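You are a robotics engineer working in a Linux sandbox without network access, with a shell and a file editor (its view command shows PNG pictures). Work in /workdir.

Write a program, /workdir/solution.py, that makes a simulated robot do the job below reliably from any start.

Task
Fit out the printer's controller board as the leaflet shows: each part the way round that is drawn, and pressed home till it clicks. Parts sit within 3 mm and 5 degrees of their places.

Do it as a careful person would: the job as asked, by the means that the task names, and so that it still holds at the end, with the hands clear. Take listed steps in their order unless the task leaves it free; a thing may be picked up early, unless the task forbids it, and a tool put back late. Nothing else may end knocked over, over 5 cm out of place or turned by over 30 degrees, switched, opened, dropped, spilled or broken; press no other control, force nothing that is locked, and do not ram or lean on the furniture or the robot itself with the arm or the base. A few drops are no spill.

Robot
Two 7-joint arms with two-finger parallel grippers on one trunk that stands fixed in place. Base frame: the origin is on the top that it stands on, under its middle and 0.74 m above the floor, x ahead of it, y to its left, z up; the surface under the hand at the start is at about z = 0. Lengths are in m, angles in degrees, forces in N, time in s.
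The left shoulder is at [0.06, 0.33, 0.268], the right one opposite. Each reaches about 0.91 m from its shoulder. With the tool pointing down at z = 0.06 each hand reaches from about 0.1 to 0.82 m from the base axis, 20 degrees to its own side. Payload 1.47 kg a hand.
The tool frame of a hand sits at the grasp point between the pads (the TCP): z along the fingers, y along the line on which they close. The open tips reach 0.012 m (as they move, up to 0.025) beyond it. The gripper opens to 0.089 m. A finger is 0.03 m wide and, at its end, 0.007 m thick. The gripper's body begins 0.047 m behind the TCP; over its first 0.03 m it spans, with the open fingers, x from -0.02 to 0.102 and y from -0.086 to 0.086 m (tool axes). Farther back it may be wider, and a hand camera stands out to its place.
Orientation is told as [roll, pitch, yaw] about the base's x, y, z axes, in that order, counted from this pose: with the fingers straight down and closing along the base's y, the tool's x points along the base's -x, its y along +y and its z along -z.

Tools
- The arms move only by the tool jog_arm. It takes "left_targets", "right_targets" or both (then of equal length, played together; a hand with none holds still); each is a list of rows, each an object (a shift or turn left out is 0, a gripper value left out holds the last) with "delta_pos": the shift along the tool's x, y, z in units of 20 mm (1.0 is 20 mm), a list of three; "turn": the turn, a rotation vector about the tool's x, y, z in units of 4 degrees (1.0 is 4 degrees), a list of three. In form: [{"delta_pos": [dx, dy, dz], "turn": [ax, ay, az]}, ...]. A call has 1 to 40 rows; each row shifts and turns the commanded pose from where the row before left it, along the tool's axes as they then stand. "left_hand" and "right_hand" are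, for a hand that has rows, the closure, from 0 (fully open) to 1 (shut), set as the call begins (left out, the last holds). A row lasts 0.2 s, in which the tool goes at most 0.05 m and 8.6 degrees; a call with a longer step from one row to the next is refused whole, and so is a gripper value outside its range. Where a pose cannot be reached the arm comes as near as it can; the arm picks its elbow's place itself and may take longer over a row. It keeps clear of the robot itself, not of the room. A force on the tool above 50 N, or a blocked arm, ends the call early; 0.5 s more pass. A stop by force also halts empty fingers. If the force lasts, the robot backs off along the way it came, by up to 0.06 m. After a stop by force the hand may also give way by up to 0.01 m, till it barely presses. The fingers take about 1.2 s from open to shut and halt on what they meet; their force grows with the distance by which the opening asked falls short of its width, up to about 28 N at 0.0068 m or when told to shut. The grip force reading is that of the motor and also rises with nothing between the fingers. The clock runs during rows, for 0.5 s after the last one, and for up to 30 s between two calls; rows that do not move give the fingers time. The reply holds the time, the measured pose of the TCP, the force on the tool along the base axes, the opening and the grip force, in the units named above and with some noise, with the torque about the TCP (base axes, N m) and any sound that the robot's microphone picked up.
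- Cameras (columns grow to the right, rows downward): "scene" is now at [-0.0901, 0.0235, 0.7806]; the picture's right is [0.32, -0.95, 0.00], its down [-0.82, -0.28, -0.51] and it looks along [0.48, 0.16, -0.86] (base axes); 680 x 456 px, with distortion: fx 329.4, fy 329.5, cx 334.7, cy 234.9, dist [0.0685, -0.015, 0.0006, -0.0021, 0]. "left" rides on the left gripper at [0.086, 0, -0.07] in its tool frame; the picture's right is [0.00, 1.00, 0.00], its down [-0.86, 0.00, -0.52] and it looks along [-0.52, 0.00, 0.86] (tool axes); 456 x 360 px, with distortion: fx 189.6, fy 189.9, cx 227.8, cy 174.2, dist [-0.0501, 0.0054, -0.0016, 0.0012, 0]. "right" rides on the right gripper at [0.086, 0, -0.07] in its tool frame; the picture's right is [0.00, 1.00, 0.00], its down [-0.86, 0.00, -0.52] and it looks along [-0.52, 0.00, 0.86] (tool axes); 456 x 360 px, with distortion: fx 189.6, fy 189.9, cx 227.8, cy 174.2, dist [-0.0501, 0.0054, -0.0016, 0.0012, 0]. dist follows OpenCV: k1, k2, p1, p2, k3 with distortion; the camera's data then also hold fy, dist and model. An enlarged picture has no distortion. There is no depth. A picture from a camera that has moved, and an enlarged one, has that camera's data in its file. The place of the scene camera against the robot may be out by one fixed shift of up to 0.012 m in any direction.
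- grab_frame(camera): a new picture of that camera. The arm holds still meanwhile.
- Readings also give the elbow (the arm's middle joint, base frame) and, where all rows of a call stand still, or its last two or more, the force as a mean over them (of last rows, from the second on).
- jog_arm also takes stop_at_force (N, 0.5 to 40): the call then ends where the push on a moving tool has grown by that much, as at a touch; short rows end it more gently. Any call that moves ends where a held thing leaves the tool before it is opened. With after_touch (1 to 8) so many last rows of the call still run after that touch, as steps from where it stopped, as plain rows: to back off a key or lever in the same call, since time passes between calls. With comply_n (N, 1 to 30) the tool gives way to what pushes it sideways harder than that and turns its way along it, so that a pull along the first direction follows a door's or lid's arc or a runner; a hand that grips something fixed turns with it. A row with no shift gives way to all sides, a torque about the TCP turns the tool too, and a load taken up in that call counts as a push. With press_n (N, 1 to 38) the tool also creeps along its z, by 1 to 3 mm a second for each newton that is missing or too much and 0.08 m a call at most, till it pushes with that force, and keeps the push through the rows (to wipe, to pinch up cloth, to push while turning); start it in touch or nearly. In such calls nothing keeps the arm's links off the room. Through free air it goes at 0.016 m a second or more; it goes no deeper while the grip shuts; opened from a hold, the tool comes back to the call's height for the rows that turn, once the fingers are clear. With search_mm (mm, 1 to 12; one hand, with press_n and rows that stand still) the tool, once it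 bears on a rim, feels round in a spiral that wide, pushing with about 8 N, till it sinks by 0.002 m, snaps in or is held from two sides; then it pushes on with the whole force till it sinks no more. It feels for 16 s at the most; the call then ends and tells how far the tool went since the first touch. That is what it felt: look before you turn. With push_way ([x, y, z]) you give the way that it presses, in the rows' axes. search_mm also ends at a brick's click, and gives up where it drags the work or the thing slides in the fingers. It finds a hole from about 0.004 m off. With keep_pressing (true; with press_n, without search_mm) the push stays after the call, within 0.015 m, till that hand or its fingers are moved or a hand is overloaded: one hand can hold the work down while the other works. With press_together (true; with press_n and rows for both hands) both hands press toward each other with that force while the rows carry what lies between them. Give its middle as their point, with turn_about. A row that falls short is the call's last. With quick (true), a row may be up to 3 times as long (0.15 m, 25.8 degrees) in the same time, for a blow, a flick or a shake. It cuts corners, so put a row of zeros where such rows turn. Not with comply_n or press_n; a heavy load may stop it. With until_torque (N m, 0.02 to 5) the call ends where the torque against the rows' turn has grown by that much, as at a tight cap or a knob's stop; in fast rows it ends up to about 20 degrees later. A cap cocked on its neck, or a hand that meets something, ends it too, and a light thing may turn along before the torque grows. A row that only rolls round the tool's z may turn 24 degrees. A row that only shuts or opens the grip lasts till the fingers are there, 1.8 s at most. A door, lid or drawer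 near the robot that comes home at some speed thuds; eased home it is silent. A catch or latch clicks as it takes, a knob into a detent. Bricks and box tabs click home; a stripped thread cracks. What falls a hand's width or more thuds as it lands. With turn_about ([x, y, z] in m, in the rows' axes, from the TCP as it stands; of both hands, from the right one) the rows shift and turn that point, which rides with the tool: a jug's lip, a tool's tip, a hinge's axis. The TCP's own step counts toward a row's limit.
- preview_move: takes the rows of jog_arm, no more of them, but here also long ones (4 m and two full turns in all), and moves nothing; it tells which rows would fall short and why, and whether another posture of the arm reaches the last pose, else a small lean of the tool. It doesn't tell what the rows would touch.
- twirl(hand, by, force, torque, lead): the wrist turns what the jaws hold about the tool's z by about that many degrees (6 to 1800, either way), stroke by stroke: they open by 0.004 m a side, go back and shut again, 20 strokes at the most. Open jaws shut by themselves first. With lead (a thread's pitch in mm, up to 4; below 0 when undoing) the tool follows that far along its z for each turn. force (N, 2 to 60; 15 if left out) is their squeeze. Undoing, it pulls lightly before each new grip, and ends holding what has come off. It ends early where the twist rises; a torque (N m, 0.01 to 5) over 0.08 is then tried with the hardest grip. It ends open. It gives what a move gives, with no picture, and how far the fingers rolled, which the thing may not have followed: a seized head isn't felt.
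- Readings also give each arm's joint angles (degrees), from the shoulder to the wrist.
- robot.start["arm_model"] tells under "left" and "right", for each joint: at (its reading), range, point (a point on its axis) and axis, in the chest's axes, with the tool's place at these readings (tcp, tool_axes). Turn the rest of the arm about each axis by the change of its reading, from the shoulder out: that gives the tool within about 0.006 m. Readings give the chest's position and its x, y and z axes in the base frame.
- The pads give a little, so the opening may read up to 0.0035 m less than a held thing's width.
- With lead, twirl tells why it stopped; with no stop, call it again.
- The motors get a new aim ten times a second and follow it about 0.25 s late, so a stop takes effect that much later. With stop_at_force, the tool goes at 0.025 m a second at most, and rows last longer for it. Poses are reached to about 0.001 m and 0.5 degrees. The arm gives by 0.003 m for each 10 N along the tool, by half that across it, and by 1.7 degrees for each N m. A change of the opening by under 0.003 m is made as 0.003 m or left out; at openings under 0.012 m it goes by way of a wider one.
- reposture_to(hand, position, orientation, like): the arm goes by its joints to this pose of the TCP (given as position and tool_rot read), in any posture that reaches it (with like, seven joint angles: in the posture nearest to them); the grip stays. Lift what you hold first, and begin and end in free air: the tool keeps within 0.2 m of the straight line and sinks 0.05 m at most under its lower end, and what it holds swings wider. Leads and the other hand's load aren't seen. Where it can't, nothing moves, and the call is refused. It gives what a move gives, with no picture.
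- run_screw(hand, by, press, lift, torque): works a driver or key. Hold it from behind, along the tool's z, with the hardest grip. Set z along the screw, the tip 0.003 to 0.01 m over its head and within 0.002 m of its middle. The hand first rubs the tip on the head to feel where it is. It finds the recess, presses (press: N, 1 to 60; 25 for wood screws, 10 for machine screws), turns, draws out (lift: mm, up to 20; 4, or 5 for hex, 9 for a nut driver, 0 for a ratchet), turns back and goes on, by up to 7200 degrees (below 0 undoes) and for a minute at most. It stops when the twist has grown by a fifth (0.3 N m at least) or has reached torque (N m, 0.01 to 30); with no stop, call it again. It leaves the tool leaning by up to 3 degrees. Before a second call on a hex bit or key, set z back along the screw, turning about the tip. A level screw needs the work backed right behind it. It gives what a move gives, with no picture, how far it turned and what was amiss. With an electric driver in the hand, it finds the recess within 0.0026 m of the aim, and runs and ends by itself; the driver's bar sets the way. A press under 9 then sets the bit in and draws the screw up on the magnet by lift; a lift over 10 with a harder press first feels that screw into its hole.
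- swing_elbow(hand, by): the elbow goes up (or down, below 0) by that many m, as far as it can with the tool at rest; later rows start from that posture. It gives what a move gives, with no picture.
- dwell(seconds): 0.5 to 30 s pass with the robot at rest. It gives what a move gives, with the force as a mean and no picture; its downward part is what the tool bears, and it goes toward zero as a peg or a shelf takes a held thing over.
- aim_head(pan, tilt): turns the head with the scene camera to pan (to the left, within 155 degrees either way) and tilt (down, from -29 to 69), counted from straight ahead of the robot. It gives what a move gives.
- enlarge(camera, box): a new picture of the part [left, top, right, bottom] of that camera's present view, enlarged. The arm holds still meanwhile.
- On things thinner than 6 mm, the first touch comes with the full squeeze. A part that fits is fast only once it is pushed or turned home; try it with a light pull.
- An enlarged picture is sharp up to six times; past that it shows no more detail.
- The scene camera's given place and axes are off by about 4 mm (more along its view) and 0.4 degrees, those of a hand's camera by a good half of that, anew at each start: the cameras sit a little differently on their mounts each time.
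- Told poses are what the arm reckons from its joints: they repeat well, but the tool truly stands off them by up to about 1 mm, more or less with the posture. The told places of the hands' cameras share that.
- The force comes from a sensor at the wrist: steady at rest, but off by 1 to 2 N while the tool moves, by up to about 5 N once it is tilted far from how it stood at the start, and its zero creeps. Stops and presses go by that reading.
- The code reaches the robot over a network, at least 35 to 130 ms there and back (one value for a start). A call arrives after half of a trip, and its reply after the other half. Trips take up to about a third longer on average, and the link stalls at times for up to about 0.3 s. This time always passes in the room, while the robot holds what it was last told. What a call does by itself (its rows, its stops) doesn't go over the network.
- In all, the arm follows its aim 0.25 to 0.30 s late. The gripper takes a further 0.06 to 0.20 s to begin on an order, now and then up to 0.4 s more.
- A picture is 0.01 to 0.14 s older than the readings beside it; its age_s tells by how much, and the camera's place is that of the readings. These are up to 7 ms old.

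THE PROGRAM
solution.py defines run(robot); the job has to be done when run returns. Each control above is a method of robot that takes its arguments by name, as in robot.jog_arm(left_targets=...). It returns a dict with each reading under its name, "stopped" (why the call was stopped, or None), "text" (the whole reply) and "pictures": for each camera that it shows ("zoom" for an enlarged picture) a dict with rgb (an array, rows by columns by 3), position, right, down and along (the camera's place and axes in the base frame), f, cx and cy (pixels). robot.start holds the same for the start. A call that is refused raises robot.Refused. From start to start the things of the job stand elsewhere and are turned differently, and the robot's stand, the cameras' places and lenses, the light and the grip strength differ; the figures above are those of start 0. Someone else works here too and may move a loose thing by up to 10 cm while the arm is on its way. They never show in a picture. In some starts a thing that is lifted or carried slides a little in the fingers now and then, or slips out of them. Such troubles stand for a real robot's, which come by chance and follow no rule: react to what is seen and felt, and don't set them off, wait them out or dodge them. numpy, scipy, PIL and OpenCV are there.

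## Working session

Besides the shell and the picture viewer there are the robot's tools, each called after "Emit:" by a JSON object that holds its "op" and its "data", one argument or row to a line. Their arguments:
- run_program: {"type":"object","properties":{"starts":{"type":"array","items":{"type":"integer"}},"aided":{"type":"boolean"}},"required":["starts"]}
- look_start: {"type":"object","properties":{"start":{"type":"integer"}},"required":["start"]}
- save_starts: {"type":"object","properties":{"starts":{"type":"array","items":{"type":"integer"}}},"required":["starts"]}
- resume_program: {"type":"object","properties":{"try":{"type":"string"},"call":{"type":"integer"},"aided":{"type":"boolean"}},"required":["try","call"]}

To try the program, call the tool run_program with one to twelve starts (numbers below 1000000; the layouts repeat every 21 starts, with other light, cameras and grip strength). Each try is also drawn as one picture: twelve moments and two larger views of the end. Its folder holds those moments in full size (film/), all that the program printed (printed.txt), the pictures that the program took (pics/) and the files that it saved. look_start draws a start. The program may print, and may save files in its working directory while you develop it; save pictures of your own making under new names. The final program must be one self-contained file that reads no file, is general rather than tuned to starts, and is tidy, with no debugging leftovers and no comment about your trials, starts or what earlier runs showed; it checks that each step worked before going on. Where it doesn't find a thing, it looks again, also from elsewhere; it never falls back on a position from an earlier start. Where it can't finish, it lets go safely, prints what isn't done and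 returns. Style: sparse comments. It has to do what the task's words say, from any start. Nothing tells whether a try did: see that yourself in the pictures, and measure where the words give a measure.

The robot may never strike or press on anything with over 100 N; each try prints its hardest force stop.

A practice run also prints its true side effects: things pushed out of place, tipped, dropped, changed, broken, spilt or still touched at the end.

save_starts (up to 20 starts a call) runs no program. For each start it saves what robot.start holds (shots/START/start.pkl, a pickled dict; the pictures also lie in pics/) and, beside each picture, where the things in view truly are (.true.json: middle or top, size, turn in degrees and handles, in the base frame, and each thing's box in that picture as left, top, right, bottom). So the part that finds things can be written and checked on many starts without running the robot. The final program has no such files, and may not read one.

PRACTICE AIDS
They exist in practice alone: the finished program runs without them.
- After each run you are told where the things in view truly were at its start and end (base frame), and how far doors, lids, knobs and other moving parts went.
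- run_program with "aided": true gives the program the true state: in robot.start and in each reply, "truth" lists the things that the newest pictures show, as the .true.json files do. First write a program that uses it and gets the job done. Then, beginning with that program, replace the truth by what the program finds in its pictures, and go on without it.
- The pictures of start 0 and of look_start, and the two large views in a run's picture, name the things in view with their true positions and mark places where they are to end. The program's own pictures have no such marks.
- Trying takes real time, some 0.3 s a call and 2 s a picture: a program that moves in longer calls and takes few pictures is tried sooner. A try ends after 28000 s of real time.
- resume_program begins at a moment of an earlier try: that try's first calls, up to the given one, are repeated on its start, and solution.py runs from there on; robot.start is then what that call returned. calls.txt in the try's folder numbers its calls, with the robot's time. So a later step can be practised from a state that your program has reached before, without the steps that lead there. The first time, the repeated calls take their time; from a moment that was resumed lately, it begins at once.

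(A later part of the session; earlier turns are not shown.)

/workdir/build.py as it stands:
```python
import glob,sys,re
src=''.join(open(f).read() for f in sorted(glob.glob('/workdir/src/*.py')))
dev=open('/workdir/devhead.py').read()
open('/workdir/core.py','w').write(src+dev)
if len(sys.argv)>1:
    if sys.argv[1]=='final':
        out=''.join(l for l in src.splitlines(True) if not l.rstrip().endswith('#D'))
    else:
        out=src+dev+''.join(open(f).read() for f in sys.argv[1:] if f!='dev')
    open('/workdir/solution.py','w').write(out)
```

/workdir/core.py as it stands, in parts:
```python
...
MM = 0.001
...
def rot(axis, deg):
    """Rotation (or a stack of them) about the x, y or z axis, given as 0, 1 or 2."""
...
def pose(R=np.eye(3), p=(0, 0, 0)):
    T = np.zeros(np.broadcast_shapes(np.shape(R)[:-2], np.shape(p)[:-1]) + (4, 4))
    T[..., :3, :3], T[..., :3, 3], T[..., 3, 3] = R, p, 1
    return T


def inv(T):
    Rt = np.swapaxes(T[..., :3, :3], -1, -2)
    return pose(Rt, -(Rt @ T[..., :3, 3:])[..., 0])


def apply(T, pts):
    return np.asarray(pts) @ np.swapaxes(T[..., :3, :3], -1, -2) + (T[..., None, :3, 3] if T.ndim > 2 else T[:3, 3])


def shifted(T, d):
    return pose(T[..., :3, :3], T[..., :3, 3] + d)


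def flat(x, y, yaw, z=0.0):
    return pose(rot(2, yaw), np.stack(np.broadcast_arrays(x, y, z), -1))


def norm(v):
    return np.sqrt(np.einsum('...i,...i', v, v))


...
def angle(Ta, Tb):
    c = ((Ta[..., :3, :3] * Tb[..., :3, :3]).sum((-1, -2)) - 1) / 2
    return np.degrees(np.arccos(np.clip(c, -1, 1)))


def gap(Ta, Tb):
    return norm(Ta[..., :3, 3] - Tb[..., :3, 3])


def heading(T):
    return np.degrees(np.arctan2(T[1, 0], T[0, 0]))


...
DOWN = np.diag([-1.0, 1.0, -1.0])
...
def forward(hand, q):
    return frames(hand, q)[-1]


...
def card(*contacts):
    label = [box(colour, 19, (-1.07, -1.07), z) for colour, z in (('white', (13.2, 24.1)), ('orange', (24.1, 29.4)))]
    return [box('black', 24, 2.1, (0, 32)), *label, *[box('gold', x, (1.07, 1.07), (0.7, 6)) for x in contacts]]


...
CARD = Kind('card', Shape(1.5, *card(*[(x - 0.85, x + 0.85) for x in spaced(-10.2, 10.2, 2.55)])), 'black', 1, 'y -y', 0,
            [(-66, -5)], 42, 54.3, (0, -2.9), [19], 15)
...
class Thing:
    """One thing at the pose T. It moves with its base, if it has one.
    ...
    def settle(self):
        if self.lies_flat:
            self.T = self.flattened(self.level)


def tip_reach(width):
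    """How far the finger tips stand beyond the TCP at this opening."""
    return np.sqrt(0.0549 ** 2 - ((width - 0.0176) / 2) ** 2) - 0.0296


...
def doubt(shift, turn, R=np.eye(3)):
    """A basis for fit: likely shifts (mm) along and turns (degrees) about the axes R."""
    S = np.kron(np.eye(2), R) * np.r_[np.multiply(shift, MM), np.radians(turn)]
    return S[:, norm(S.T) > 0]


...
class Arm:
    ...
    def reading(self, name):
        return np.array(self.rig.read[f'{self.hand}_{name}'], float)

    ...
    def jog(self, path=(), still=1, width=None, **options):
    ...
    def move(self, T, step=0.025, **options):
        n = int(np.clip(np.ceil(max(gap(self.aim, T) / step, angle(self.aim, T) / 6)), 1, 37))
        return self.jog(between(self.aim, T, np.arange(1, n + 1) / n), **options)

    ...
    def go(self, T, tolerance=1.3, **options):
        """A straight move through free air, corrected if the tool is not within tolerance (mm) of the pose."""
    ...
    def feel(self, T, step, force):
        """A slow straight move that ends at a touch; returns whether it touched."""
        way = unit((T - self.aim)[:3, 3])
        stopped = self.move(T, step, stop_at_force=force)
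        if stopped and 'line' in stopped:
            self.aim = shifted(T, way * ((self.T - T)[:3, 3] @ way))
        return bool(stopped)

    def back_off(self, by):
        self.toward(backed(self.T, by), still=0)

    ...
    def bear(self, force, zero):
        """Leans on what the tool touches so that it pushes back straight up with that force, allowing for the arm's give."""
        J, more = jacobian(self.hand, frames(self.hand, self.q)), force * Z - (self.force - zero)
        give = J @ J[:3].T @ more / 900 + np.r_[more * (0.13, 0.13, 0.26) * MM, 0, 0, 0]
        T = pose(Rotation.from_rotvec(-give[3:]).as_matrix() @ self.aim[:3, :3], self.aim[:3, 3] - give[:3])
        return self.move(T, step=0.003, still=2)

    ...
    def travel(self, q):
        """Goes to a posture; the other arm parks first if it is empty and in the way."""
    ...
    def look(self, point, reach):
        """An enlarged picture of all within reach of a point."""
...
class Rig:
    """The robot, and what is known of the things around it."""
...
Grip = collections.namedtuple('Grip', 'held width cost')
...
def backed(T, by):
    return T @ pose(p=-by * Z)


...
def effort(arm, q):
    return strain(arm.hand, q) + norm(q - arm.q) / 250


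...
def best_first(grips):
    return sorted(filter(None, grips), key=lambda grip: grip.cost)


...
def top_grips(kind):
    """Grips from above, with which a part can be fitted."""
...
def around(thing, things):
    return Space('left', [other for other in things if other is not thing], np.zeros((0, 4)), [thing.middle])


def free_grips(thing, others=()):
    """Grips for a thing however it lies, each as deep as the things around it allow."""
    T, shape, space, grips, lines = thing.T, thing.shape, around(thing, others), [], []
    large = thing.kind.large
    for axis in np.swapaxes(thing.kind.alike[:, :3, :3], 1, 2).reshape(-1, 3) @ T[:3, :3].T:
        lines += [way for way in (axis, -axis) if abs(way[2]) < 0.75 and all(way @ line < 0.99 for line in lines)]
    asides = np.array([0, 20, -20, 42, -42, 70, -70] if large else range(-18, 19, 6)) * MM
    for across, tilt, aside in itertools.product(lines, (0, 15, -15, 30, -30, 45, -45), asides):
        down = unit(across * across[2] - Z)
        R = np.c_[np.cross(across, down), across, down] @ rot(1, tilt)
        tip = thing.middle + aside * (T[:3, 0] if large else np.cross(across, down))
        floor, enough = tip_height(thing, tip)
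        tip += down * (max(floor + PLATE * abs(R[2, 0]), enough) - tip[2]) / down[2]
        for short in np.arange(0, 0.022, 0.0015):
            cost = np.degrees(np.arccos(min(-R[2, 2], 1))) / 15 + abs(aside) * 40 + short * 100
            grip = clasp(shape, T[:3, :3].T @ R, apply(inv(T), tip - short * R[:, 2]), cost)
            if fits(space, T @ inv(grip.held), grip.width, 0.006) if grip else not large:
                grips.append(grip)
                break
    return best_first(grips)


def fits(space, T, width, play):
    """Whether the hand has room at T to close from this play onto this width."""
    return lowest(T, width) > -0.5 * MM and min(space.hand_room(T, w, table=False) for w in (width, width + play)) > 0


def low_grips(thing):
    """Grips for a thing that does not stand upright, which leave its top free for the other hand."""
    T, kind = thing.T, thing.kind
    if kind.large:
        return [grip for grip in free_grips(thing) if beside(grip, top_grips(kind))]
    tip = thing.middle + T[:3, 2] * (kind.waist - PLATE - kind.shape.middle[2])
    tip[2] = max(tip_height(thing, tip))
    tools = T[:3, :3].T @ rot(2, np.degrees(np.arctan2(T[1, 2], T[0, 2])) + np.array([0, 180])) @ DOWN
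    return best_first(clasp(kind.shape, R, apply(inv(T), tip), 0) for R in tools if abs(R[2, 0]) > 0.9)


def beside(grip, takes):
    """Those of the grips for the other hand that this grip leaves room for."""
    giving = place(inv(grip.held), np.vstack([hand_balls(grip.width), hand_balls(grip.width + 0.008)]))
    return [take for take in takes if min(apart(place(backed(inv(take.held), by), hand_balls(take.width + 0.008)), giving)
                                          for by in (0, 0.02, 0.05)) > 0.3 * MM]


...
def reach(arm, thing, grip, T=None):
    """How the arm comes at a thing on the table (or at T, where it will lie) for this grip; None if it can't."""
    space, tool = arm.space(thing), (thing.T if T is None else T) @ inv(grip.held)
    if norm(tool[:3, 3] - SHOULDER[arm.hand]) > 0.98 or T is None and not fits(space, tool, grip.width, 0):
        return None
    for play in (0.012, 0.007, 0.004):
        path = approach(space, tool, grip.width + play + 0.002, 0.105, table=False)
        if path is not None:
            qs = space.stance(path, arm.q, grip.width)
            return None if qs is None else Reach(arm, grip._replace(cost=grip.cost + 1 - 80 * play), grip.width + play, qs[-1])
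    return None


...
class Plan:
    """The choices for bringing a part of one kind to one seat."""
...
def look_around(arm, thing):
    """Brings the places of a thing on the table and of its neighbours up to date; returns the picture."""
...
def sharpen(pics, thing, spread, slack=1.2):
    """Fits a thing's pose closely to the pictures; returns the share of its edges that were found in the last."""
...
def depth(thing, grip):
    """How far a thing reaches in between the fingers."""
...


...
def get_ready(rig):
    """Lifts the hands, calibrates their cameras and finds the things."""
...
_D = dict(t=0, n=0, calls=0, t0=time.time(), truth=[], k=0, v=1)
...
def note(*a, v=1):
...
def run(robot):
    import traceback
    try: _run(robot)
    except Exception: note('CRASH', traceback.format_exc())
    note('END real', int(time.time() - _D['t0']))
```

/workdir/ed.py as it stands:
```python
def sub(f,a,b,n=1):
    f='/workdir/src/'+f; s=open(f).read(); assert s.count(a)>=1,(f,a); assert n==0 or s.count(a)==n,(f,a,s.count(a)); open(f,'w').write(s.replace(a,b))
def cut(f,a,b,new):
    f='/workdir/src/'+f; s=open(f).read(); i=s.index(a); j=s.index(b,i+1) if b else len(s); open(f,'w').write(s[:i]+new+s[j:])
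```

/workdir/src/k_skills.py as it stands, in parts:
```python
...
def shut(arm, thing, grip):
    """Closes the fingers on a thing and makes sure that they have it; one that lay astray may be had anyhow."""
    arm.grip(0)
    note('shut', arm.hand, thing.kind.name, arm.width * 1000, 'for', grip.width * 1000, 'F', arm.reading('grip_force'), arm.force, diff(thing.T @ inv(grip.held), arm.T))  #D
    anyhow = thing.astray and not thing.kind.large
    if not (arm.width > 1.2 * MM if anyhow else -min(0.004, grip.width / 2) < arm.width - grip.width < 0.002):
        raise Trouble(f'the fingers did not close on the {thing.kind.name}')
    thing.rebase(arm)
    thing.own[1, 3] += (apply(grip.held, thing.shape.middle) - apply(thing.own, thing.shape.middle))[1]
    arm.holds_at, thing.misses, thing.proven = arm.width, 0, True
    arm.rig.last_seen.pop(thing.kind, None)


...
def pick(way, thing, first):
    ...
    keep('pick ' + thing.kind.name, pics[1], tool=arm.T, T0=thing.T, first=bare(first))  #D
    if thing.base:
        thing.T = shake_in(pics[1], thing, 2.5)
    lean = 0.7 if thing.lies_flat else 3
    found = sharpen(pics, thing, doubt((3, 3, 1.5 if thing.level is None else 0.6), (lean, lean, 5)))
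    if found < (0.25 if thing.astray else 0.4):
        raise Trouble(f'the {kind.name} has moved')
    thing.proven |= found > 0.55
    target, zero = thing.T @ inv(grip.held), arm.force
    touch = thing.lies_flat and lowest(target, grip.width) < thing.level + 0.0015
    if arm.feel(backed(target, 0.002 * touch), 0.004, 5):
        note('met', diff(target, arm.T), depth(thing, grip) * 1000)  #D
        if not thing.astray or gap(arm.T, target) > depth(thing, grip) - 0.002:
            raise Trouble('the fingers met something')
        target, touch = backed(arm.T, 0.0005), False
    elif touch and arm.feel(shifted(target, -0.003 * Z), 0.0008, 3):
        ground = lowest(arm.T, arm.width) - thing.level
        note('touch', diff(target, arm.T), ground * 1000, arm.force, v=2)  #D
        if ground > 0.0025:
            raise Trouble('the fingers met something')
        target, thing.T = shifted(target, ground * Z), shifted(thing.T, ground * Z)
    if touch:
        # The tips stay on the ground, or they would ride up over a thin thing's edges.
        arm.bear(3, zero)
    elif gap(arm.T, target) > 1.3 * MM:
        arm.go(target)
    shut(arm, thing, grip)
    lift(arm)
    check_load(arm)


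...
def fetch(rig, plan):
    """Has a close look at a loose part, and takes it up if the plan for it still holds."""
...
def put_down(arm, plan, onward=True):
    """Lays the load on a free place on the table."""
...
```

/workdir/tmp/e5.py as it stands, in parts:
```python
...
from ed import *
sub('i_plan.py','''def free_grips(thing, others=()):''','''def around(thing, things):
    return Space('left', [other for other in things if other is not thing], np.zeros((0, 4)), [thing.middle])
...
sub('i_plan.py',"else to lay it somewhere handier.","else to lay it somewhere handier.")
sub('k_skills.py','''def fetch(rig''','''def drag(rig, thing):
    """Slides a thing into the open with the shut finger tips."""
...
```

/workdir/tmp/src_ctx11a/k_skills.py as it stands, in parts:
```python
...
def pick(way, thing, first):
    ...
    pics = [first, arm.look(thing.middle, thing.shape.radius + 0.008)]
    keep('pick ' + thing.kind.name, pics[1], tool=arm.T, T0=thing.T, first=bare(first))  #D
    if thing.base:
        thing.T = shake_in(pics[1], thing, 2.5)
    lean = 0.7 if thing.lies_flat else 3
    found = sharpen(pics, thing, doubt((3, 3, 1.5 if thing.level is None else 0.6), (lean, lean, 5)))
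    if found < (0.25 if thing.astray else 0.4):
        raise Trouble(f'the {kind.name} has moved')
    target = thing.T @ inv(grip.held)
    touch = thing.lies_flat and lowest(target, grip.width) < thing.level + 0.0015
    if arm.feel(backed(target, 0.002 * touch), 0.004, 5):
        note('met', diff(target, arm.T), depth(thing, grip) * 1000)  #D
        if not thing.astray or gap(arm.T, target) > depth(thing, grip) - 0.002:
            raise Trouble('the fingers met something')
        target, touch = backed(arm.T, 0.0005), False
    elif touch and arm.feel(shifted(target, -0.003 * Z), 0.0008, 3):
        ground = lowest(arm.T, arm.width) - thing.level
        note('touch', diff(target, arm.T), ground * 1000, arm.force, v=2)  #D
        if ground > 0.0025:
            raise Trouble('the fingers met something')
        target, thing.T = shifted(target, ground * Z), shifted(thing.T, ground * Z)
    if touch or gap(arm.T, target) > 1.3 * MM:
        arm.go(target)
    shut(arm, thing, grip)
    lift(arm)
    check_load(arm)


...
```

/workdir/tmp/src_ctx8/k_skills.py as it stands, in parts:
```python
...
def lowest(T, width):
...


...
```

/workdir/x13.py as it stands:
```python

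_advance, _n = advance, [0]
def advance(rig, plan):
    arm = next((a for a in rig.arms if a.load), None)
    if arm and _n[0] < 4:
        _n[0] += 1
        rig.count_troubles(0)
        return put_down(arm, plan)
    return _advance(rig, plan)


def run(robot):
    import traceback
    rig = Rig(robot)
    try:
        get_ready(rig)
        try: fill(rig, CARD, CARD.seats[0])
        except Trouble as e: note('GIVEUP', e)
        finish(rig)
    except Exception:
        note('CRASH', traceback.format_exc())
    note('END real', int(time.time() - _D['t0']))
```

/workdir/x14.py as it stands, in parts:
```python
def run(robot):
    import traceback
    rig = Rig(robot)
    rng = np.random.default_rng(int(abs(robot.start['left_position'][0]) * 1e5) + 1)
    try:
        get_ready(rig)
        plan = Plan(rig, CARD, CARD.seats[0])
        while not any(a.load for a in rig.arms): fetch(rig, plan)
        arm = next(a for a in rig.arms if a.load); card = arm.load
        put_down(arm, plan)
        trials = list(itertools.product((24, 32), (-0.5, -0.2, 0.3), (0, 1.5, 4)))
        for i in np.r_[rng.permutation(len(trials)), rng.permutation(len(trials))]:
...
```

```bash
cd /workdir && cat > x15.py <<'EOF'

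def run(robot):
    import traceback
    rig = Rig(robot)
    rng = np.random.default_rng(int(abs(robot.start['left_position'][0]) * 1e5) + 1)
    try:
        get_ready(rig)
        plan = Plan(rig, CARD, CARD.seats[0])
        while not any(a.load for a in rig.arms): fetch(rig, plan)
        arm = next(a for a in rig.arms if a.load); card = arm.load
        put_down(arm, plan)
        trials = [(tx, 0) for tx in (-1.0, -0.5, 0, 0.5, 1.0)] + [(0, ty) for ty in (5, 15, 30, 44)]
        for i in np.r_[rng.permutation(len(trials)), rng.permutation(len(trials))]:
            tx, ty = trials[i]
            card.settle()
            grips = [g for g in free_grips(card) if abs(g.width * 1000 - 24) < 1 and (card.T @ inv(g.held))[2, 2] < -0.99]
            grips = [g for g in grips if norm(apply(g.held, CARD.shape.middle)[:2]) < 0.002]
            gs = []
            for g in grips:
                for s in (1, -1):
                    T = card.T @ inv(g.held)
                    piv = T @ pose(p=(s * 0.013 * (ty > 0), 0, tip_reach(g.width)))
                    T = piv @ pose(rot(1, -s * ty) @ rot(0, tx)) @ inv(piv) @ T
                    T = shifted(T, (card.middle - piv[:3, 3]) * (1, 1, 0))
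                    T = shifted(T, (0.0003 - lowest(T, g.width)) * Z)
                    gs.append(g._replace(held=inv(T) @ card.T))
            ways = list(filter(None, (reach(a, card, g) for g in gs for a in rig.arms)))
            if not ways:
                note('NOWAY', tx, ty); continue
            way = min(ways, key=lambda w: effort(w.arm, w.q) + 5 * (w.arm is not arm))
            arm, grip = way.arm, way.grip
            if angle(arm.T, forward(arm.hand, way.q)) > 20 or gap(arm.T, forward(arm.hand, way.q)) > 0.06: arm.travel(way.q)
            else: arm.go(forward(arm.hand, way.q), tolerance=4)
            first = look_around(arm, card)
            arm.go(backed(card.T @ inv(grip.held), 0.008), width=grip.width + 0.005)
            sharpen([first, arm.look(card.middle, 0.03)], card, doubt((3, 3, 0.3), (0.3, 0.3, 5)))
            target = card.T @ inv(grip.held)
            arm.go(shifted(target, 0.003 * Z), still=4)
            zero, zt = arm.force, arm.reading('torque')
            arm.feel(shifted(target, -0.003 * Z), 0.0008, 2.5)
            f0 = (arm.force - zero)[2]
            table = lowest(arm.T, arm.width) + f0 * 0.0001
            base = arm.aim
            arm.move(shifted(base, -0.0016 * Z), still=4)
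            fp, tp, hp = arm.T[:3, :3].T @ (arm.force - zero), arm.T[:3, :3].T @ (arm.reading('torque') - zt), lowest(arm.T, arm.width) - table
            arm.move(base, still=3)
            for _ in range(4):
                high = lowest(arm.T, grip.width) - table - (arm.force - zero)[2] * 0.0003
                if abs(high + 0.3 * MM) < 0.00015: break
                arm.move(shifted(arm.aim, -(high + 0.3 * MM) * Z), still=2)
            high, f1 = lowest(arm.T, grip.width) - table, (arm.force - zero)[2]
            tilt = np.degrees(np.arcsin(arm.T[2, :2]))
            stop = arm.jog(width=grip.width - 4 * MM, still=4)
            w1, f2, g1 = arm.width, (arm.force - zero)[2], arm.reading('grip_force')
            t2 = arm.T[:3, :3].T @ (arm.reading('torque') - zt)
            if not stop: stop = arm.move(shifted(arm.aim, 0.015 * Z), step=0.005, still=3)
            ok = abs(arm.width - grip.width) < 0.0015 and arm.reading('grip_force') > 3
            note('TRIAL', 'OK ' if ok else 'bad', arm.hand[0], tx, ty, 'tilt', tilt, 'pressed', fp[2], hp * 1000, tp * 1000, 'high', high * 1000, 'table', table * 1000, 'f', f1, f2, t2 * 1000, 'w', w1 * 1000, g1, str(stop)[36:56])
            if ok:
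                arm.move(shifted(arm.aim, -0.014 * Z), step=0.005)
            else:
                arm.move(shifted(arm.T, 0.005 * Z))
            arm.grip(grip.width + 0.01)
            arm.back_off(0.09)
    except Exception:
        note('CRASH', traceback.format_exc())
    note('END real', int(time.time() - _D['t0']))
EOF
python - <<'EOF'
from ed import *
sub('k_skills.py', '''    if touch:
        # The tips stay on the ground, or they would ride up over a thin thing's edges.
        arm.bear(3, zero)
    elif gap(arm.T, target) > 1.3 * MM:
''', '''    if touch or gap(arm.T, target) > 1.3 * MM:
''')
sub('k_skills.py', "target, zero = thing.T @ inv(grip.held), arm.force\n", "target = thing.T @ inv(grip.held)\n")
EOF
python build.py x15.py && python -c "import solution"
```

```text
(no output)
```

Emit:
{"op": "run_program", "data": {
  "starts": [5,7,10],
  "aided": true
}}

```text
start 5: the program ran to its end; ended at 448 s after 288 calls; force stops 2, the hardest at 50 N; side effects: none; picture: runs/030_start5/film.png
truly, at the start (base frame, m): controller board middle [0.283, 0.252, 0.044], turned -117.0 degrees; pillar middle [0.291, -0.067, 0.018], turned -98.0 degrees; pillar middle [0.071, 0.064, 0.018], turned -170.0 degrees; yellow relay middle [0.395, 0.054, 0.008], turned -40.0 degrees; motor driver middle [0.657, 0.472, 0.008], turned 166.0 degrees; motor driver middle [0.478, 0.294, 0.008], turned 0.0 degrees; wide terminal middle [0.324, 0.52, 0.007], turned 34.0 degrees; motor driver middle [0.452, 0.39, 0.008], turned -8.0 degrees; motor driver middle [0.683, 0.425, 0.008], turned -104.0 degrees; blue fuse middle [0.456, 0.218, 0.002], turned -43.0 degrees; blue fuse middle [0.534, 0.244, 0.002], turned 170.0 degrees; radio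 module middle [0.443, 0.17, 0.008], turned 48.0 degrees; motor driver middle [0.374, 0.125, 0.008], turned -132.0 degrees; narrow terminal middle [0.07, 0.168, 0.007], turned -85.0 degrees; narrow terminal middle [0.146, 0.102, 0.007], turned -113.0 degrees; memory card middle [0.188, -0.046, 0.02], turned -127.0 degrees
truly, at the end (base frame, m): controller board middle [0.283, 0.252, 0.044], turned -117.0 degrees; pillar middle [0.291, -0.067, 0.018], turned -98.0 degrees; pillar middle [0.071, 0.064, 0.018], turned -170.0 degrees; yellow relay middle [0.395, 0.054, 0.008], turned -40.0 degrees; motor driver middle [0.657, 0.472, 0.008], turned 166.0 degrees; motor driver middle [0.478, 0.294, 0.008], turned 0.0 degrees; wide terminal middle [0.324, 0.52, 0.007], turned 34.0 degrees; motor driver middle [0.452, 0.39, 0.008], turned -8.0 degrees; motor driver middle [0.683, 0.425, 0.008], turned -104.0 degrees; blue fuse middle [0.456, 0.218, 0.002], turned -43.0 degrees; blue fuse middle [0.534, 0.244, 0.002], turned 170.0 degrees; radio module middle [0.443, 0.17, 0.008], turned 48.0 degrees; motor driver middle [0.374, 0.125, 0.008], turned -132.0 degrees; narrow terminal middle [0.07, 0.168, 0.007], turned -85.0 degrees; narrow terminal middle [0.146, 0.102, 0.007], turned -113.0 degrees; memory card middle [0.336, -0.004, 0.001], turned 2.0 degrees

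start 7: the program ran to its end; ended at 405 s after 271 calls; force stops 0; side effects: none; picture: runs/030_start7/film.png
truly, at the start (base frame, m): controller board middle [0.365, 0.242, 0.044], turned -135.0 degrees; pillar middle [0.232, -0.096, 0.018], turned -163.0 degrees; pillar middle [0.298, 0.339, 0.018], turned 111.0 degrees; yellow relay middle [0.187, 0.263, 0.008], turned -35.0 degrees; motor driver middle [0.576, 0.37, 0.008], turned 21.0 degrees; motor driver middle [0.396, 0.116, 0.008], turned -173.0 degrees; wide terminal middle [0.49, 0.332, 0.007], turned 118.0 degrees; motor driver middle [0.445, 0.507, 0.008], turned -113.0 degrees; motor driver middle [0.368, 0.435, 0.008], turned -44.0 degrees; blue fuse middle [0.501, 0.239, 0.002], turned 139.0 degrees; blue fuse middle [0.182, 0.15, 0.002], turned -15.0 degrees; radio module middle [0.238, 0.146, 0.008], turned -72.0 degrees; motor driver middle [0.337, 0.398, 0.008], turned -130.0 degrees; narrow terminal middle [0.472, 0.164, 0.007], turned -138.0 degrees; narrow terminal middle [0.364, -0.026, 0.007], turned -105.0 degrees; memory card middle [0.229, -0.014, 0.02], turned -121.0 degrees
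truly, at the end (base frame, m): controller board middle [0.365, 0.242, 0.044], turned -135.0 degrees; pillar middle [0.232, -0.096, 0.018], turned -163.0 degrees; pillar middle [0.298, 0.339, 0.018], turned 111.0 degrees; yellow relay middle [0.187, 0.263, 0.008], turned -35.0 degrees; motor driver middle [0.576, 0.37, 0.008], turned 21.0 degrees; motor driver middle [0.396, 0.116, 0.008], turned -173.0 degrees; wide terminal middle [0.49, 0.332, 0.007], turned 118.0 degrees; motor driver middle [0.445, 0.507, 0.008], turned -113.0 degrees; motor driver middle [0.368, 0.435, 0.008], turned -44.0 degrees; blue fuse middle [0.501, 0.239, 0.002], turned 139.0 degrees; blue fuse middle [0.182, 0.15, 0.002], turned -15.0 degrees; radio module middle [0.238, 0.146, 0.008], turned -72.0 degrees; motor driver middle [0.337, 0.398, 0.008], turned -130.0 degrees; narrow terminal middle [0.472, 0.164, 0.007], turned -138.0 degrees; narrow terminal middle [0.364, -0.026, 0.007], turned -105.0 degrees; memory card middle [0.427, 0.06, 0.001], turned -41.0 degrees

start 10: the program ran to its end; ended at 373 s after 260 calls; force stops 2, the hardest at 50 N; side effects: none; picture: runs/030_start10/film.png
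truly, at the start (base frame, m): controller board middle [0.41, 0.296, 0.044], turned -139.0 degrees; pillar middle [0.258, 0.359, 0.018], turned 73.0 degrees; pillar middle [0.624, 0.363, 0.018], turned 17.0 degrees; yellow relay middle [0.397, 0.008, 0.008], turned 140.0 degrees; motor driver middle [0.245, 0.463, 0.008], turned -167.0 degrees; motor driver middle [0.529, 0.463, 0.008], turned -180.0 degrees; wide terminal middle [0.651, 0.281, 0.007], turned 106.0 degrees; motor driver middle [0.379, 0.115, 0.008], turned 161.0 degrees; motor driver middle [0.486, 0.184, 0.008], turned -106.0 degrees; blue fuse middle [0.452, -0.082, 0.002], turned 160.0 degrees; blue fuse middle [0.297, -0.067, 0.002], turned 131.0 degrees; radio module middle [0.273, 0.22, 0.008], turned -76.0 degrees; motor driver middle [0.555, 0.415, 0.008], turned -155.0 degrees; narrow terminal middle [0.335, 0.016, 0.007], turned -8.0 degrees; narrow terminal middle [0.438, 0.162, 0.007], turned 124.0 degrees; memory card middle [0.223, 0.041, 0.02], turned -144.0 degrees
truly, at the end (base frame, m): controller board middle [0.41, 0.296, 0.044], turned -139.0 degrees; pillar middle [0.258, 0.359, 0.018], turned 73.0 degrees; pillar middle [0.624, 0.363, 0.018], turned 17.0 degrees; yellow relay middle [0.397, 0.008, 0.008], turned 140.0 degrees; motor driver middle [0.245, 0.463, 0.008], turned -167.0 degrees; motor driver middle [0.529, 0.463, 0.008], turned -180.0 degrees; wide terminal middle [0.651, 0.281, 0.007], turned 106.0 degrees; motor driver middle [0.379, 0.115, 0.008], turned 161.0 degrees; motor driver middle [0.486, 0.184, 0.008], turned -106.0 degrees; blue fuse middle [0.452, -0.082, 0.002], turned 160.0 degrees; blue fuse middle [0.297, -0.067, 0.002], turned 131.0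 degrees; radio module middle [0.273, 0.22, 0.008], turned -76.0 degrees; motor driver middle [0.555, 0.415, 0.008], turned -155.0 degrees; narrow terminal middle [0.335, 0.016, 0.007], turned -8.0 degrees; narrow terminal middle [0.438, 0.162, 0.007], turned 124.0 degrees; memory card middle [0.366, -0.161, 0.001], turned 133.0 degrees
```

```bash
cd /workdir && for s in 5 7 10; do echo == $s; grep -E "TRIAL|CRASH|Error|Trouble|NOWAY" runs/030_start$s/log.txt | sed -e 's/np.float64//g' -e 's/^[0-9]*s c[0-9]* TRIAL//' | sort -k4,4n -k3,3n | cut -c1-200; done
```

```text
== 5
 bad l -1.00 0 tilt [-0.2 0.9] pressed -2.30 -0.05 [49.2 31.2 10.4] high -0.16 table -0.03 f 0.10 3.10 [-0.2 10.0 0.2] w 19.90 [0.0] 
 bad l -1.00 0 tilt [-0.2 1.0] pressed -2.81 -0.13 [39.4 30.6 10.4] high -0.23 table 0.02 f 0.60 3.90 [20.2 -9.8 9.8] w 19.60 [0.1] 
 bad l -0.50 0 tilt [-0.1 0.5] pressed -2.61 -0.05 [19.7 50.1 0.4] high -0.22 table -0.14 f 0.30 3.70 [-50.2 49.6 10.7] w 19.90 [0.1] 
 bad l -0.50 0 tilt [-0.1 0.6] pressed -4.71 0.01 [79.1 32.1 10.3] high -0.22 table 0.03 f 0.40 3.20 [20.2 -9.6 -0.2] w 19.90 [0.0] 
 bad l 0 0 tilt [0.0 -0.1] pressed -2.80 -0.12 [8.7 70.2 -10.0] high -0.24 table 0.11 f 0.40 4.30 [9.1 50.2 9.9] w 19.90 [0.7] 
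 bad l 0 0 tilt [0.0 0.0] pressed -2.60 -0.01 [-20.2 39.9 -10.0] high -0.10 table 0.10 f 0.20 0.10 [10.3 -49.9 10.2] w 24.10 [0.3] rce on the tool pass
 bad l 0.50 0 tilt [-0.2 -0.5] pressed -4.70 -0.10 [-101.2 128.9 -50.5] high -0.25 table 0.07 f 0.20 3.90 [-60.2 19.5 -9.9] w 19.90 [0.6] 
 bad l 0.50 0 tilt [0.0 -0.7] pressed -2.29 -0.08 [-0.2 9.8 -20.1] high -0.17 table 0.18 f 0.00 4.10 [9.8 10.2 -0.1] w 19.60 [0.0] 
 bad l 1.00 0 tilt [-0.4 -0.8] pressed -2.70 -0.04 [8.2 89.9 -21.3] high -0.20 table 0.09 f 0.30 3.80 [40.1 0.8 9.7] w 19.60 [0.4] 
 bad l 1.00 0 tilt [0.1 -1.1] pressed -2.29 0.04 [-10.0 -0.4 -10.0] high -0.16 table 0.14 f 0.20 3.60 [29.8 10.6 -0.2] w 19.60 [0.2] 
 OK  l 0 5 tilt [-5.1 0.1] pressed -5.22 -0.08 [88.6 91.1 -7.7] high -0.24 table 0.22 f 0.60 0.20 [20.2 -19.8 -1.8] w 24.10 [17.6] 
 bad l 0 5 tilt [4.8 0.2] pressed -2.23 -0.07 [57.8 11.7 24.9] high -0.18 table 0.00 f 0.20 3.10 [-0.8 -20.1 19.9] w 19.90 [0.1] 
 OK  l 0 15 tilt [14.9 -0.1] pressed -2.26 -0.12 [-24.3 59.7 -27.3] high -0.22 table 0.21 f 0.10 0.10 [19.1 40.1 5.0] w 24.10 [18.7] 
 OK  l 0 15 tilt [14.9 0.0] pressed -3.48 -0.07 [0.2 -10.0 0.1] high -0.17 table 0.39 f 0.30 0.30 [-32.7 49.3 1.7] w 24.10 [18.4] 
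 OK  l 0 30 tilt [30.0 0.0] pressed -2.17 -0.06 [22.4 -19.9 1.4] high -0.24 table 0.50 f 0.40 0.40 [31.3 -49.8 6.5] w 24.10 [17.7] 
 OK  l 0 30 tilt [30.1 -0.0] pressed -2.14 -0.06 [62.7 31.1 -9.9] high -0.23 table 0.49 f 0.20 0.40 [36.2 -9.3 -2.1] w 24.10 [17.4] 
 OK  l 0 44 tilt [43.9 0.0] pressed -4.87 -0.12 [-14.3 -10.2 -13.8] high -0.17 table 0.46 f 0.60 0.50 [7.4 -19.9 7.1] w 24.10 [17.7] 
 OK  l 0 44 tilt [44.0 -0.1] pressed -2.15 0.03 [-64.2 -1.2 -34.3] high -0.14 table 0.20 f 0.60 0.30 [0.2 -20.0 0.3] w 24.10 [17.8] 
== 7
 OK  l -1.00 0 tilt [-0.1 0.9] pressed -2.58 -0.06 [56.7 -13.9 9.8] high -0.14 table 0.07 f 0.40 0.10 [35.3 7.2 10.1] w 24.10 [17.4] 
 OK  l -1.00 0 tilt [0.1 0.9] pressed -2.39 -0.05 [-5.7 -35.7 9.5] high -0.15 table 0.28 f 0.30 -0.10 [-35.1 -8.6 9.8] w 24.10 [17.7] 
 OK  l -0.50 0 tilt [-0.1 0.7] pressed -2.49 -0.08 [42.4 0.6 10.0] high -0.17 table 0.06 f 0.20 0.10 [21.3 -6.6 -10.1] w 24.10 [17.4] 
 OK  l -0.50 0 tilt [-0.2 0.7] pressed -2.49 -0.01 [40.5 30.8 20.2] high -0.18 table -0.16 f 0.30 0.20 [-0.9 14.1 0.2] w 24.10 [16.7] 
 OK  l 0 0 tilt [-0.2 0.1] pressed -2.70 0.02 [34.8 35.9 9.9] high -0.19 table 0.12 f 0.60 0.10 [0.2 -14.1 10.0] w 24.10 [16.1] 
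 bad l 0 0 tilt [0.0 0.0] pressed -2.50 -0.02 [-5.6 -21.6 10.0] high -0.20 table 0.10 f 0.10 0.90 [-7.5 6.6 0.0] w 19.90 [0.1] 
405s c271 CRASH Traceback (most recent call last):
<run_path>.Trouble: the card is not where it was
 OK  l 0.50 0 tilt [0.0 -0.4] pressed -2.50 -0.03 [-98.0 -19.8 0.1] high -0.13 table -0.08 f 0.30 0.20 [-7.5 6.7 -0.0] w 24.10 [16.5] 
 OK  l 0.50 0 tilt [0.1 -0.4] pressed -2.80 -0.05 [-77.0 -24.0 -10.0] high -0.22 table 0.09 f 0.40 0.40 [-21.4 6.3 -10.1] w 24.10 [17.5] 
 OK  l 1.00 0 tilt [-0.1 -1.0] pressed -2.51 -0.11 [-73.4 53.2 9.2] high -0.16 table -0.04 f 0.20 -0.10 [-22.9 34.3 -0.6] w 24.10 [17.6] 
 OK  l 1.00 0 tilt [0.0 -0.9] pressed -2.91 -0.05 [-85.2 12.1 -0.2] high -0.21 table 0.07 f 0.70 0.40 [-35.2 -7.9 0.1] w 24.10 [17.7] 
 OK  l 0 5 tilt [-5.0 0.1] pressed -4.75 -0.12 [20.3 64.4 18.4] high -0.22 table 0.13 f 0.50 0.10 [42.2 1.7 -3.7] w 24.10 [18.3] 
 OK  l 0 5 tilt [5.0 -0.1] pressed -2.58 -0.13 [-45.9 -51.2 -23.9] high -0.23 table 0.34 f 0.50 0.30 [-5.4 -21.4 -10.5] w 24.10 [16.5] 
 OK  l 0 15 tilt [-15.1 0.1] pressed -2.16 0.03 [24.9 -42.3 -17.0] high -0.20 table 0.16 f 0.10 0.00 [-6.6 -35.4 1.8] w 24.10 [17.1] 
 OK  l 0 30 tilt [-29.8 0.0] pressed -2.60 -0.07 [-40.4 -8.4 0.2] high -0.19 table 0.25 f 0.40 0.40 [23.6 -6.3 -2.0] w 24.10 [17.1] 
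 OK  l 0 30 tilt [-30.0 0.1] pressed -2.18 -0.07 [20.3 -12.2 -23.3] high -0.21 table 0.34 f 0.40 0.40 [-5.8 14.1 -8.2] w 24.10 [16.9] 
 OK  l 0 44 tilt [43.9 0.1] pressed -2.43 -0.09 [-24.1 -0.3 4.6] high -0.22 table 0.29 f 0.60 0.40 [2.1 -21.3 -11.9] w 24.10 [18.4] 
 OK  l 0 44 tilt [44.2 -0.0] pressed -4.00 -0.12 [-69.7 36.4 -54.0] high -0.16 table -0.02 f 0.30 0.10 [-48.1 -2.0 9.0] w 24.10 [17.6] 
== 10
 bad l -1.00 0 tilt [-0.1 1.0] pressed -2.29 -0.05 [42.3 42.4 10.6] high -0.24 table 0.15 f 0.40 2.50 [-21.5 49.4 1.0] w 19.90 [0.0] 
 bad l -1.00 0 tilt [0.1 0.9] pressed -2.60 -0.01 [7.0 -6.9 -20.1] high -0.19 table 0.03 f 0.50 2.70 [7.3 21.2 -9.7] w 19.90 [0.1] 
 bad l -0.50 0 tilt [-0.0 0.5] pressed -2.59 -0.12 [49.9 34.7 0.2] high -0.22 table 0.08 f 0.70 3.00 [70.7 -1.0 20.0] w 19.90 [0.1] 
 bad l -0.50 0 tilt [-0.1 0.5] pressed -3.30 -0.06 [7.2 7.0 0.0] high 0.19 table -0.15 f 0.50 4.10 [-41.9 42.9 10.2] w 19.90 [0.0] 
 bad l 0 0 tilt [0.0 -0.2] pressed -2.60 -0.02 [-42.4 0.7 -0.0] high -0.13 table 0.07 f 0.60 2.60 [35.5 6.3 -20.0] w 15.70 [0.2] rce on the tool pass
 bad l 0 0 tilt [0.2 -0.2] pressed -2.50 -0.15 [-71.2 -55.9 -30.0] high -0.28 table 0.28 f 0.50 3.30 [-35.6 -20.8 -0.1] w 19.90 [0.4] 
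136s c83 NOWAY 0 44
358s c248 NOWAY 0 44
 bad l 0.50 0 tilt [-0.1 -0.2] pressed -2.60 -0.19 [-56.6 13.9 10.1] high -0.28 table 0.20 f 0.50 3.00 [28.4 -14.0 0.1] w 19.90 [0.0] 
 bad l 0.50 0 tilt [0.1 -0.6] pressed -2.60 -0.04 [-64.2 -48.8 -9.6] high -0.21 table 0.12 f 0.40 3.50 [-21.3 -6.8 0.1] w 19.90 [0.2] 
 bad l 1.00 0 tilt [-0.3 -1.0] pressed -2.61 -0.17 [-85.0 27.8 0.0] high -0.26 table 0.22 f 0.30 2.90 [-70.9 42.1 -0.4] w 20.30 [0.2] 
 bad l 1.00 0 tilt [0.0 -1.0] pressed -2.71 -0.06 [-49.8 -34.8 10.5] high -0.25 table 0.18 f 0.60 2.50 [-7.0 7.3 9.8] w 23.10 [0.0] rce on the tool pass
 bad l 0 5 tilt [4.8 0.1] pressed -2.49 -0.14 [43.4 -42.1 -6.4] high -0.25 table 0.20 f 0.50 2.80 [-15.4 -70.7 19.1] w 19.90 [0.0] 
 bad l 0 5 tilt [5.0 -0.0] pressed -3.91 0.01 [-63.1 -48.8 -15.4] high -0.20 table 0.14 f 0.30 3.60 [20.5 -63.8 2.1] w 19.90 [0.0] 
 OK  l 0 15 tilt [15.0 0.1] pressed -2.49 -0.13 [40.8 -14.6 10.9] high -0.25 table 0.33 f 0.50 0.30 [13.5 -14.3 3.6] w 24.10 [17.8] 
 OK  l 0 15 tilt [15.2 0.0] pressed -2.39 -0.15 [18.8 -42.5 -15.6] high -0.23 table 0.52 f 0.40 -0.10 [9.4 -7.1 -7.8] w 24.10 [16.8] 
 OK  l 0 30 tilt [30.0 0.0] pressed -2.00 -0.04 [-24.5 0.4 -14.1] high -0.20 table 0.26 f 0.30 0.20 [-23.5 -6.7 -2.0] w 24.10 [17.3] 
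 OK  l 0 30 tilt [30.1 0.2] pressed -2.31 -0.16 [46.7 -28.3 3.9] high -0.26 table 0.36 f 0.60 0.60 [16.2 -35.3 -13.8] w 24.10 [17.0] 
```

```bash
cd /workdir && python - <<'EOF'
from ed import *
sub('i_plan.py', '''def free_grips(thing, others=()):
    """Grips for a thing however it lies, each as deep as the things around it allow."""
    T, shape, space, grips, lines = thing.T, thing.shape, around(thing, others), [], []
    large = thing.kind.large
''', '''def thin(thing):
    return thing.kind is CARD and thing.lies_flat


def pinches(card):
    """Grips for a card that lies flat. The fingers' ends would ride up over it; their corners get a hold on its long edges."""
    grips, width = [], card.shape.hi[0] - card.shape.lo[0]
    for yaw, tilt, along in itertools.product((-90, 90), (-44, -30, -16, 16, 30, 44), (0.007, 0.011, 0.016, 0.024)):
        R = rot(2, heading(card.T) + yaw) @ DOWN @ rot(1, tilt)
        tool = pose(R, apply(card.T, along * Z) - R @ (-0.013 * np.sign(tilt), 0, tip_reach(width)))
        tool = shifted(tool, (card.level - lowest(tool, width)) * Z)
        grips.append(Grip(inv(tool) @ card.T, width, abs(abs(tilt) - 30) / 30 + abs(along - 0.016) * 60))
    return best_first(grips)


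def free_grips(thing, others=()):
    """Grips for a thing however it lies, each as deep as the things around it allow."""
    T, shape, space, grips, lines = thing.T, thing.shape, around(thing, others), [], []
    if thin(thing):
        return [grip for grip in pinches(thing) if fits(space, T @ inv(grip.held), grip.width, 0.006)]
    large = thing.kind.large
''')
sub('i_plan.py', '''    if kind.large:
        return [grip for grip in free_grips(thing) if beside''', '''    if kind.large or thin(thing):
        return [grip for grip in free_grips(thing) if beside''')
sub('i_plan.py', "    for play in (0.012, 0.007, 0.004):\n", "    for play in (0.012, 0.007, 0.004)[thin(thing):]:\n")
sub('k_skills.py', "    if touch or gap(arm.T, target) > 1.3 * MM:\n", "    if not thin(thing) and (touch or gap(arm.T, target) > 1.3 * MM):\n")
EOF
python build.py; OMP_NUM_THREADS=1 timeout 300 python - <<'EOF'
from core import *
for rest in CARD.rests:
    th = Thing(CARD, flat(0.3,0,20) @ rest)
    print(len(free_grips(th)))
    for g in low_grips(th):
        tool = inv(g.held)
        tip = apply(tool, tip_reach(g.width)*Z)
        print(np.round(tool[:3,2],2), np.round(tool[:3,0],2), np.round(tip*1000,1), round(g.cost,2), len(beside(g, top_grips(CARD))), round(depth(th,g)*1000,1))
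print([ (np.round(inv(g.held)[:3,3]*1000,1), g.cost) for g in top_grips(CARD)])
EOF
```

```text
40
[-0.   -0.87 -0.5 ] [-0.    0.5  -0.87] [-0.   6.2 -4.3] 0.54 6 13.7
[-0.   -0.96 -0.28] [-0.    0.28 -0.96] [-0.   2.9 -1.5] 0.77 6 7.5
[-0.   -0.96 -0.28] [-0.    0.28 -0.96] [ 0.   2.9 -5.5] 1.01 6 8.6
[-0.   -0.72  0.69] [0.   0.69 0.72] [ 0.   9.2 16.4] 1.01 4 5.5
40
[ 0.    0.87 -0.5 ] [-0.   -0.5  -0.87] [-0.  -6.2 -4.3] 0.54 6 13.7
[-0.    0.96 -0.28] [ 0.   -0.28 -0.96] [ 0.  -2.9 -1.5] 0.77 6 7.5
[-0.    0.72  0.69] [-0.   -0.69  0.72] [-0.  -9.2 16.4] 1.01 4 5.5
[-0.    0.96 -0.28] [ 0.   -0.28 -0.96] [-0.  -2.9 -5.5] 1.01 6 8.6
[(array([-0. , -0. , 43.8]), np.float64(0.04819985410293359)), (array([-0. , -0. , 43.8]), np.float64(0.04819985410293359)), (array([-7. , -0. , 43.8]), np.float64(0.8881998541029335)), (array([ 7. , -0. , 43.8]), np.float64(0.8881998541029335)), (array([ 7. , -0. , 43.8]), np.float64(0.8881998541029335)), (array([-7. , -0. , 43.8]), np.float64(0.8881998541029335))]
```

```bash
cd /workdir && sed -i 's/_n\[0\] < 4/_n[0] < 3/' x13.py && python build.py x13.py && python -c "import solution"
```

```text
(no output)
```

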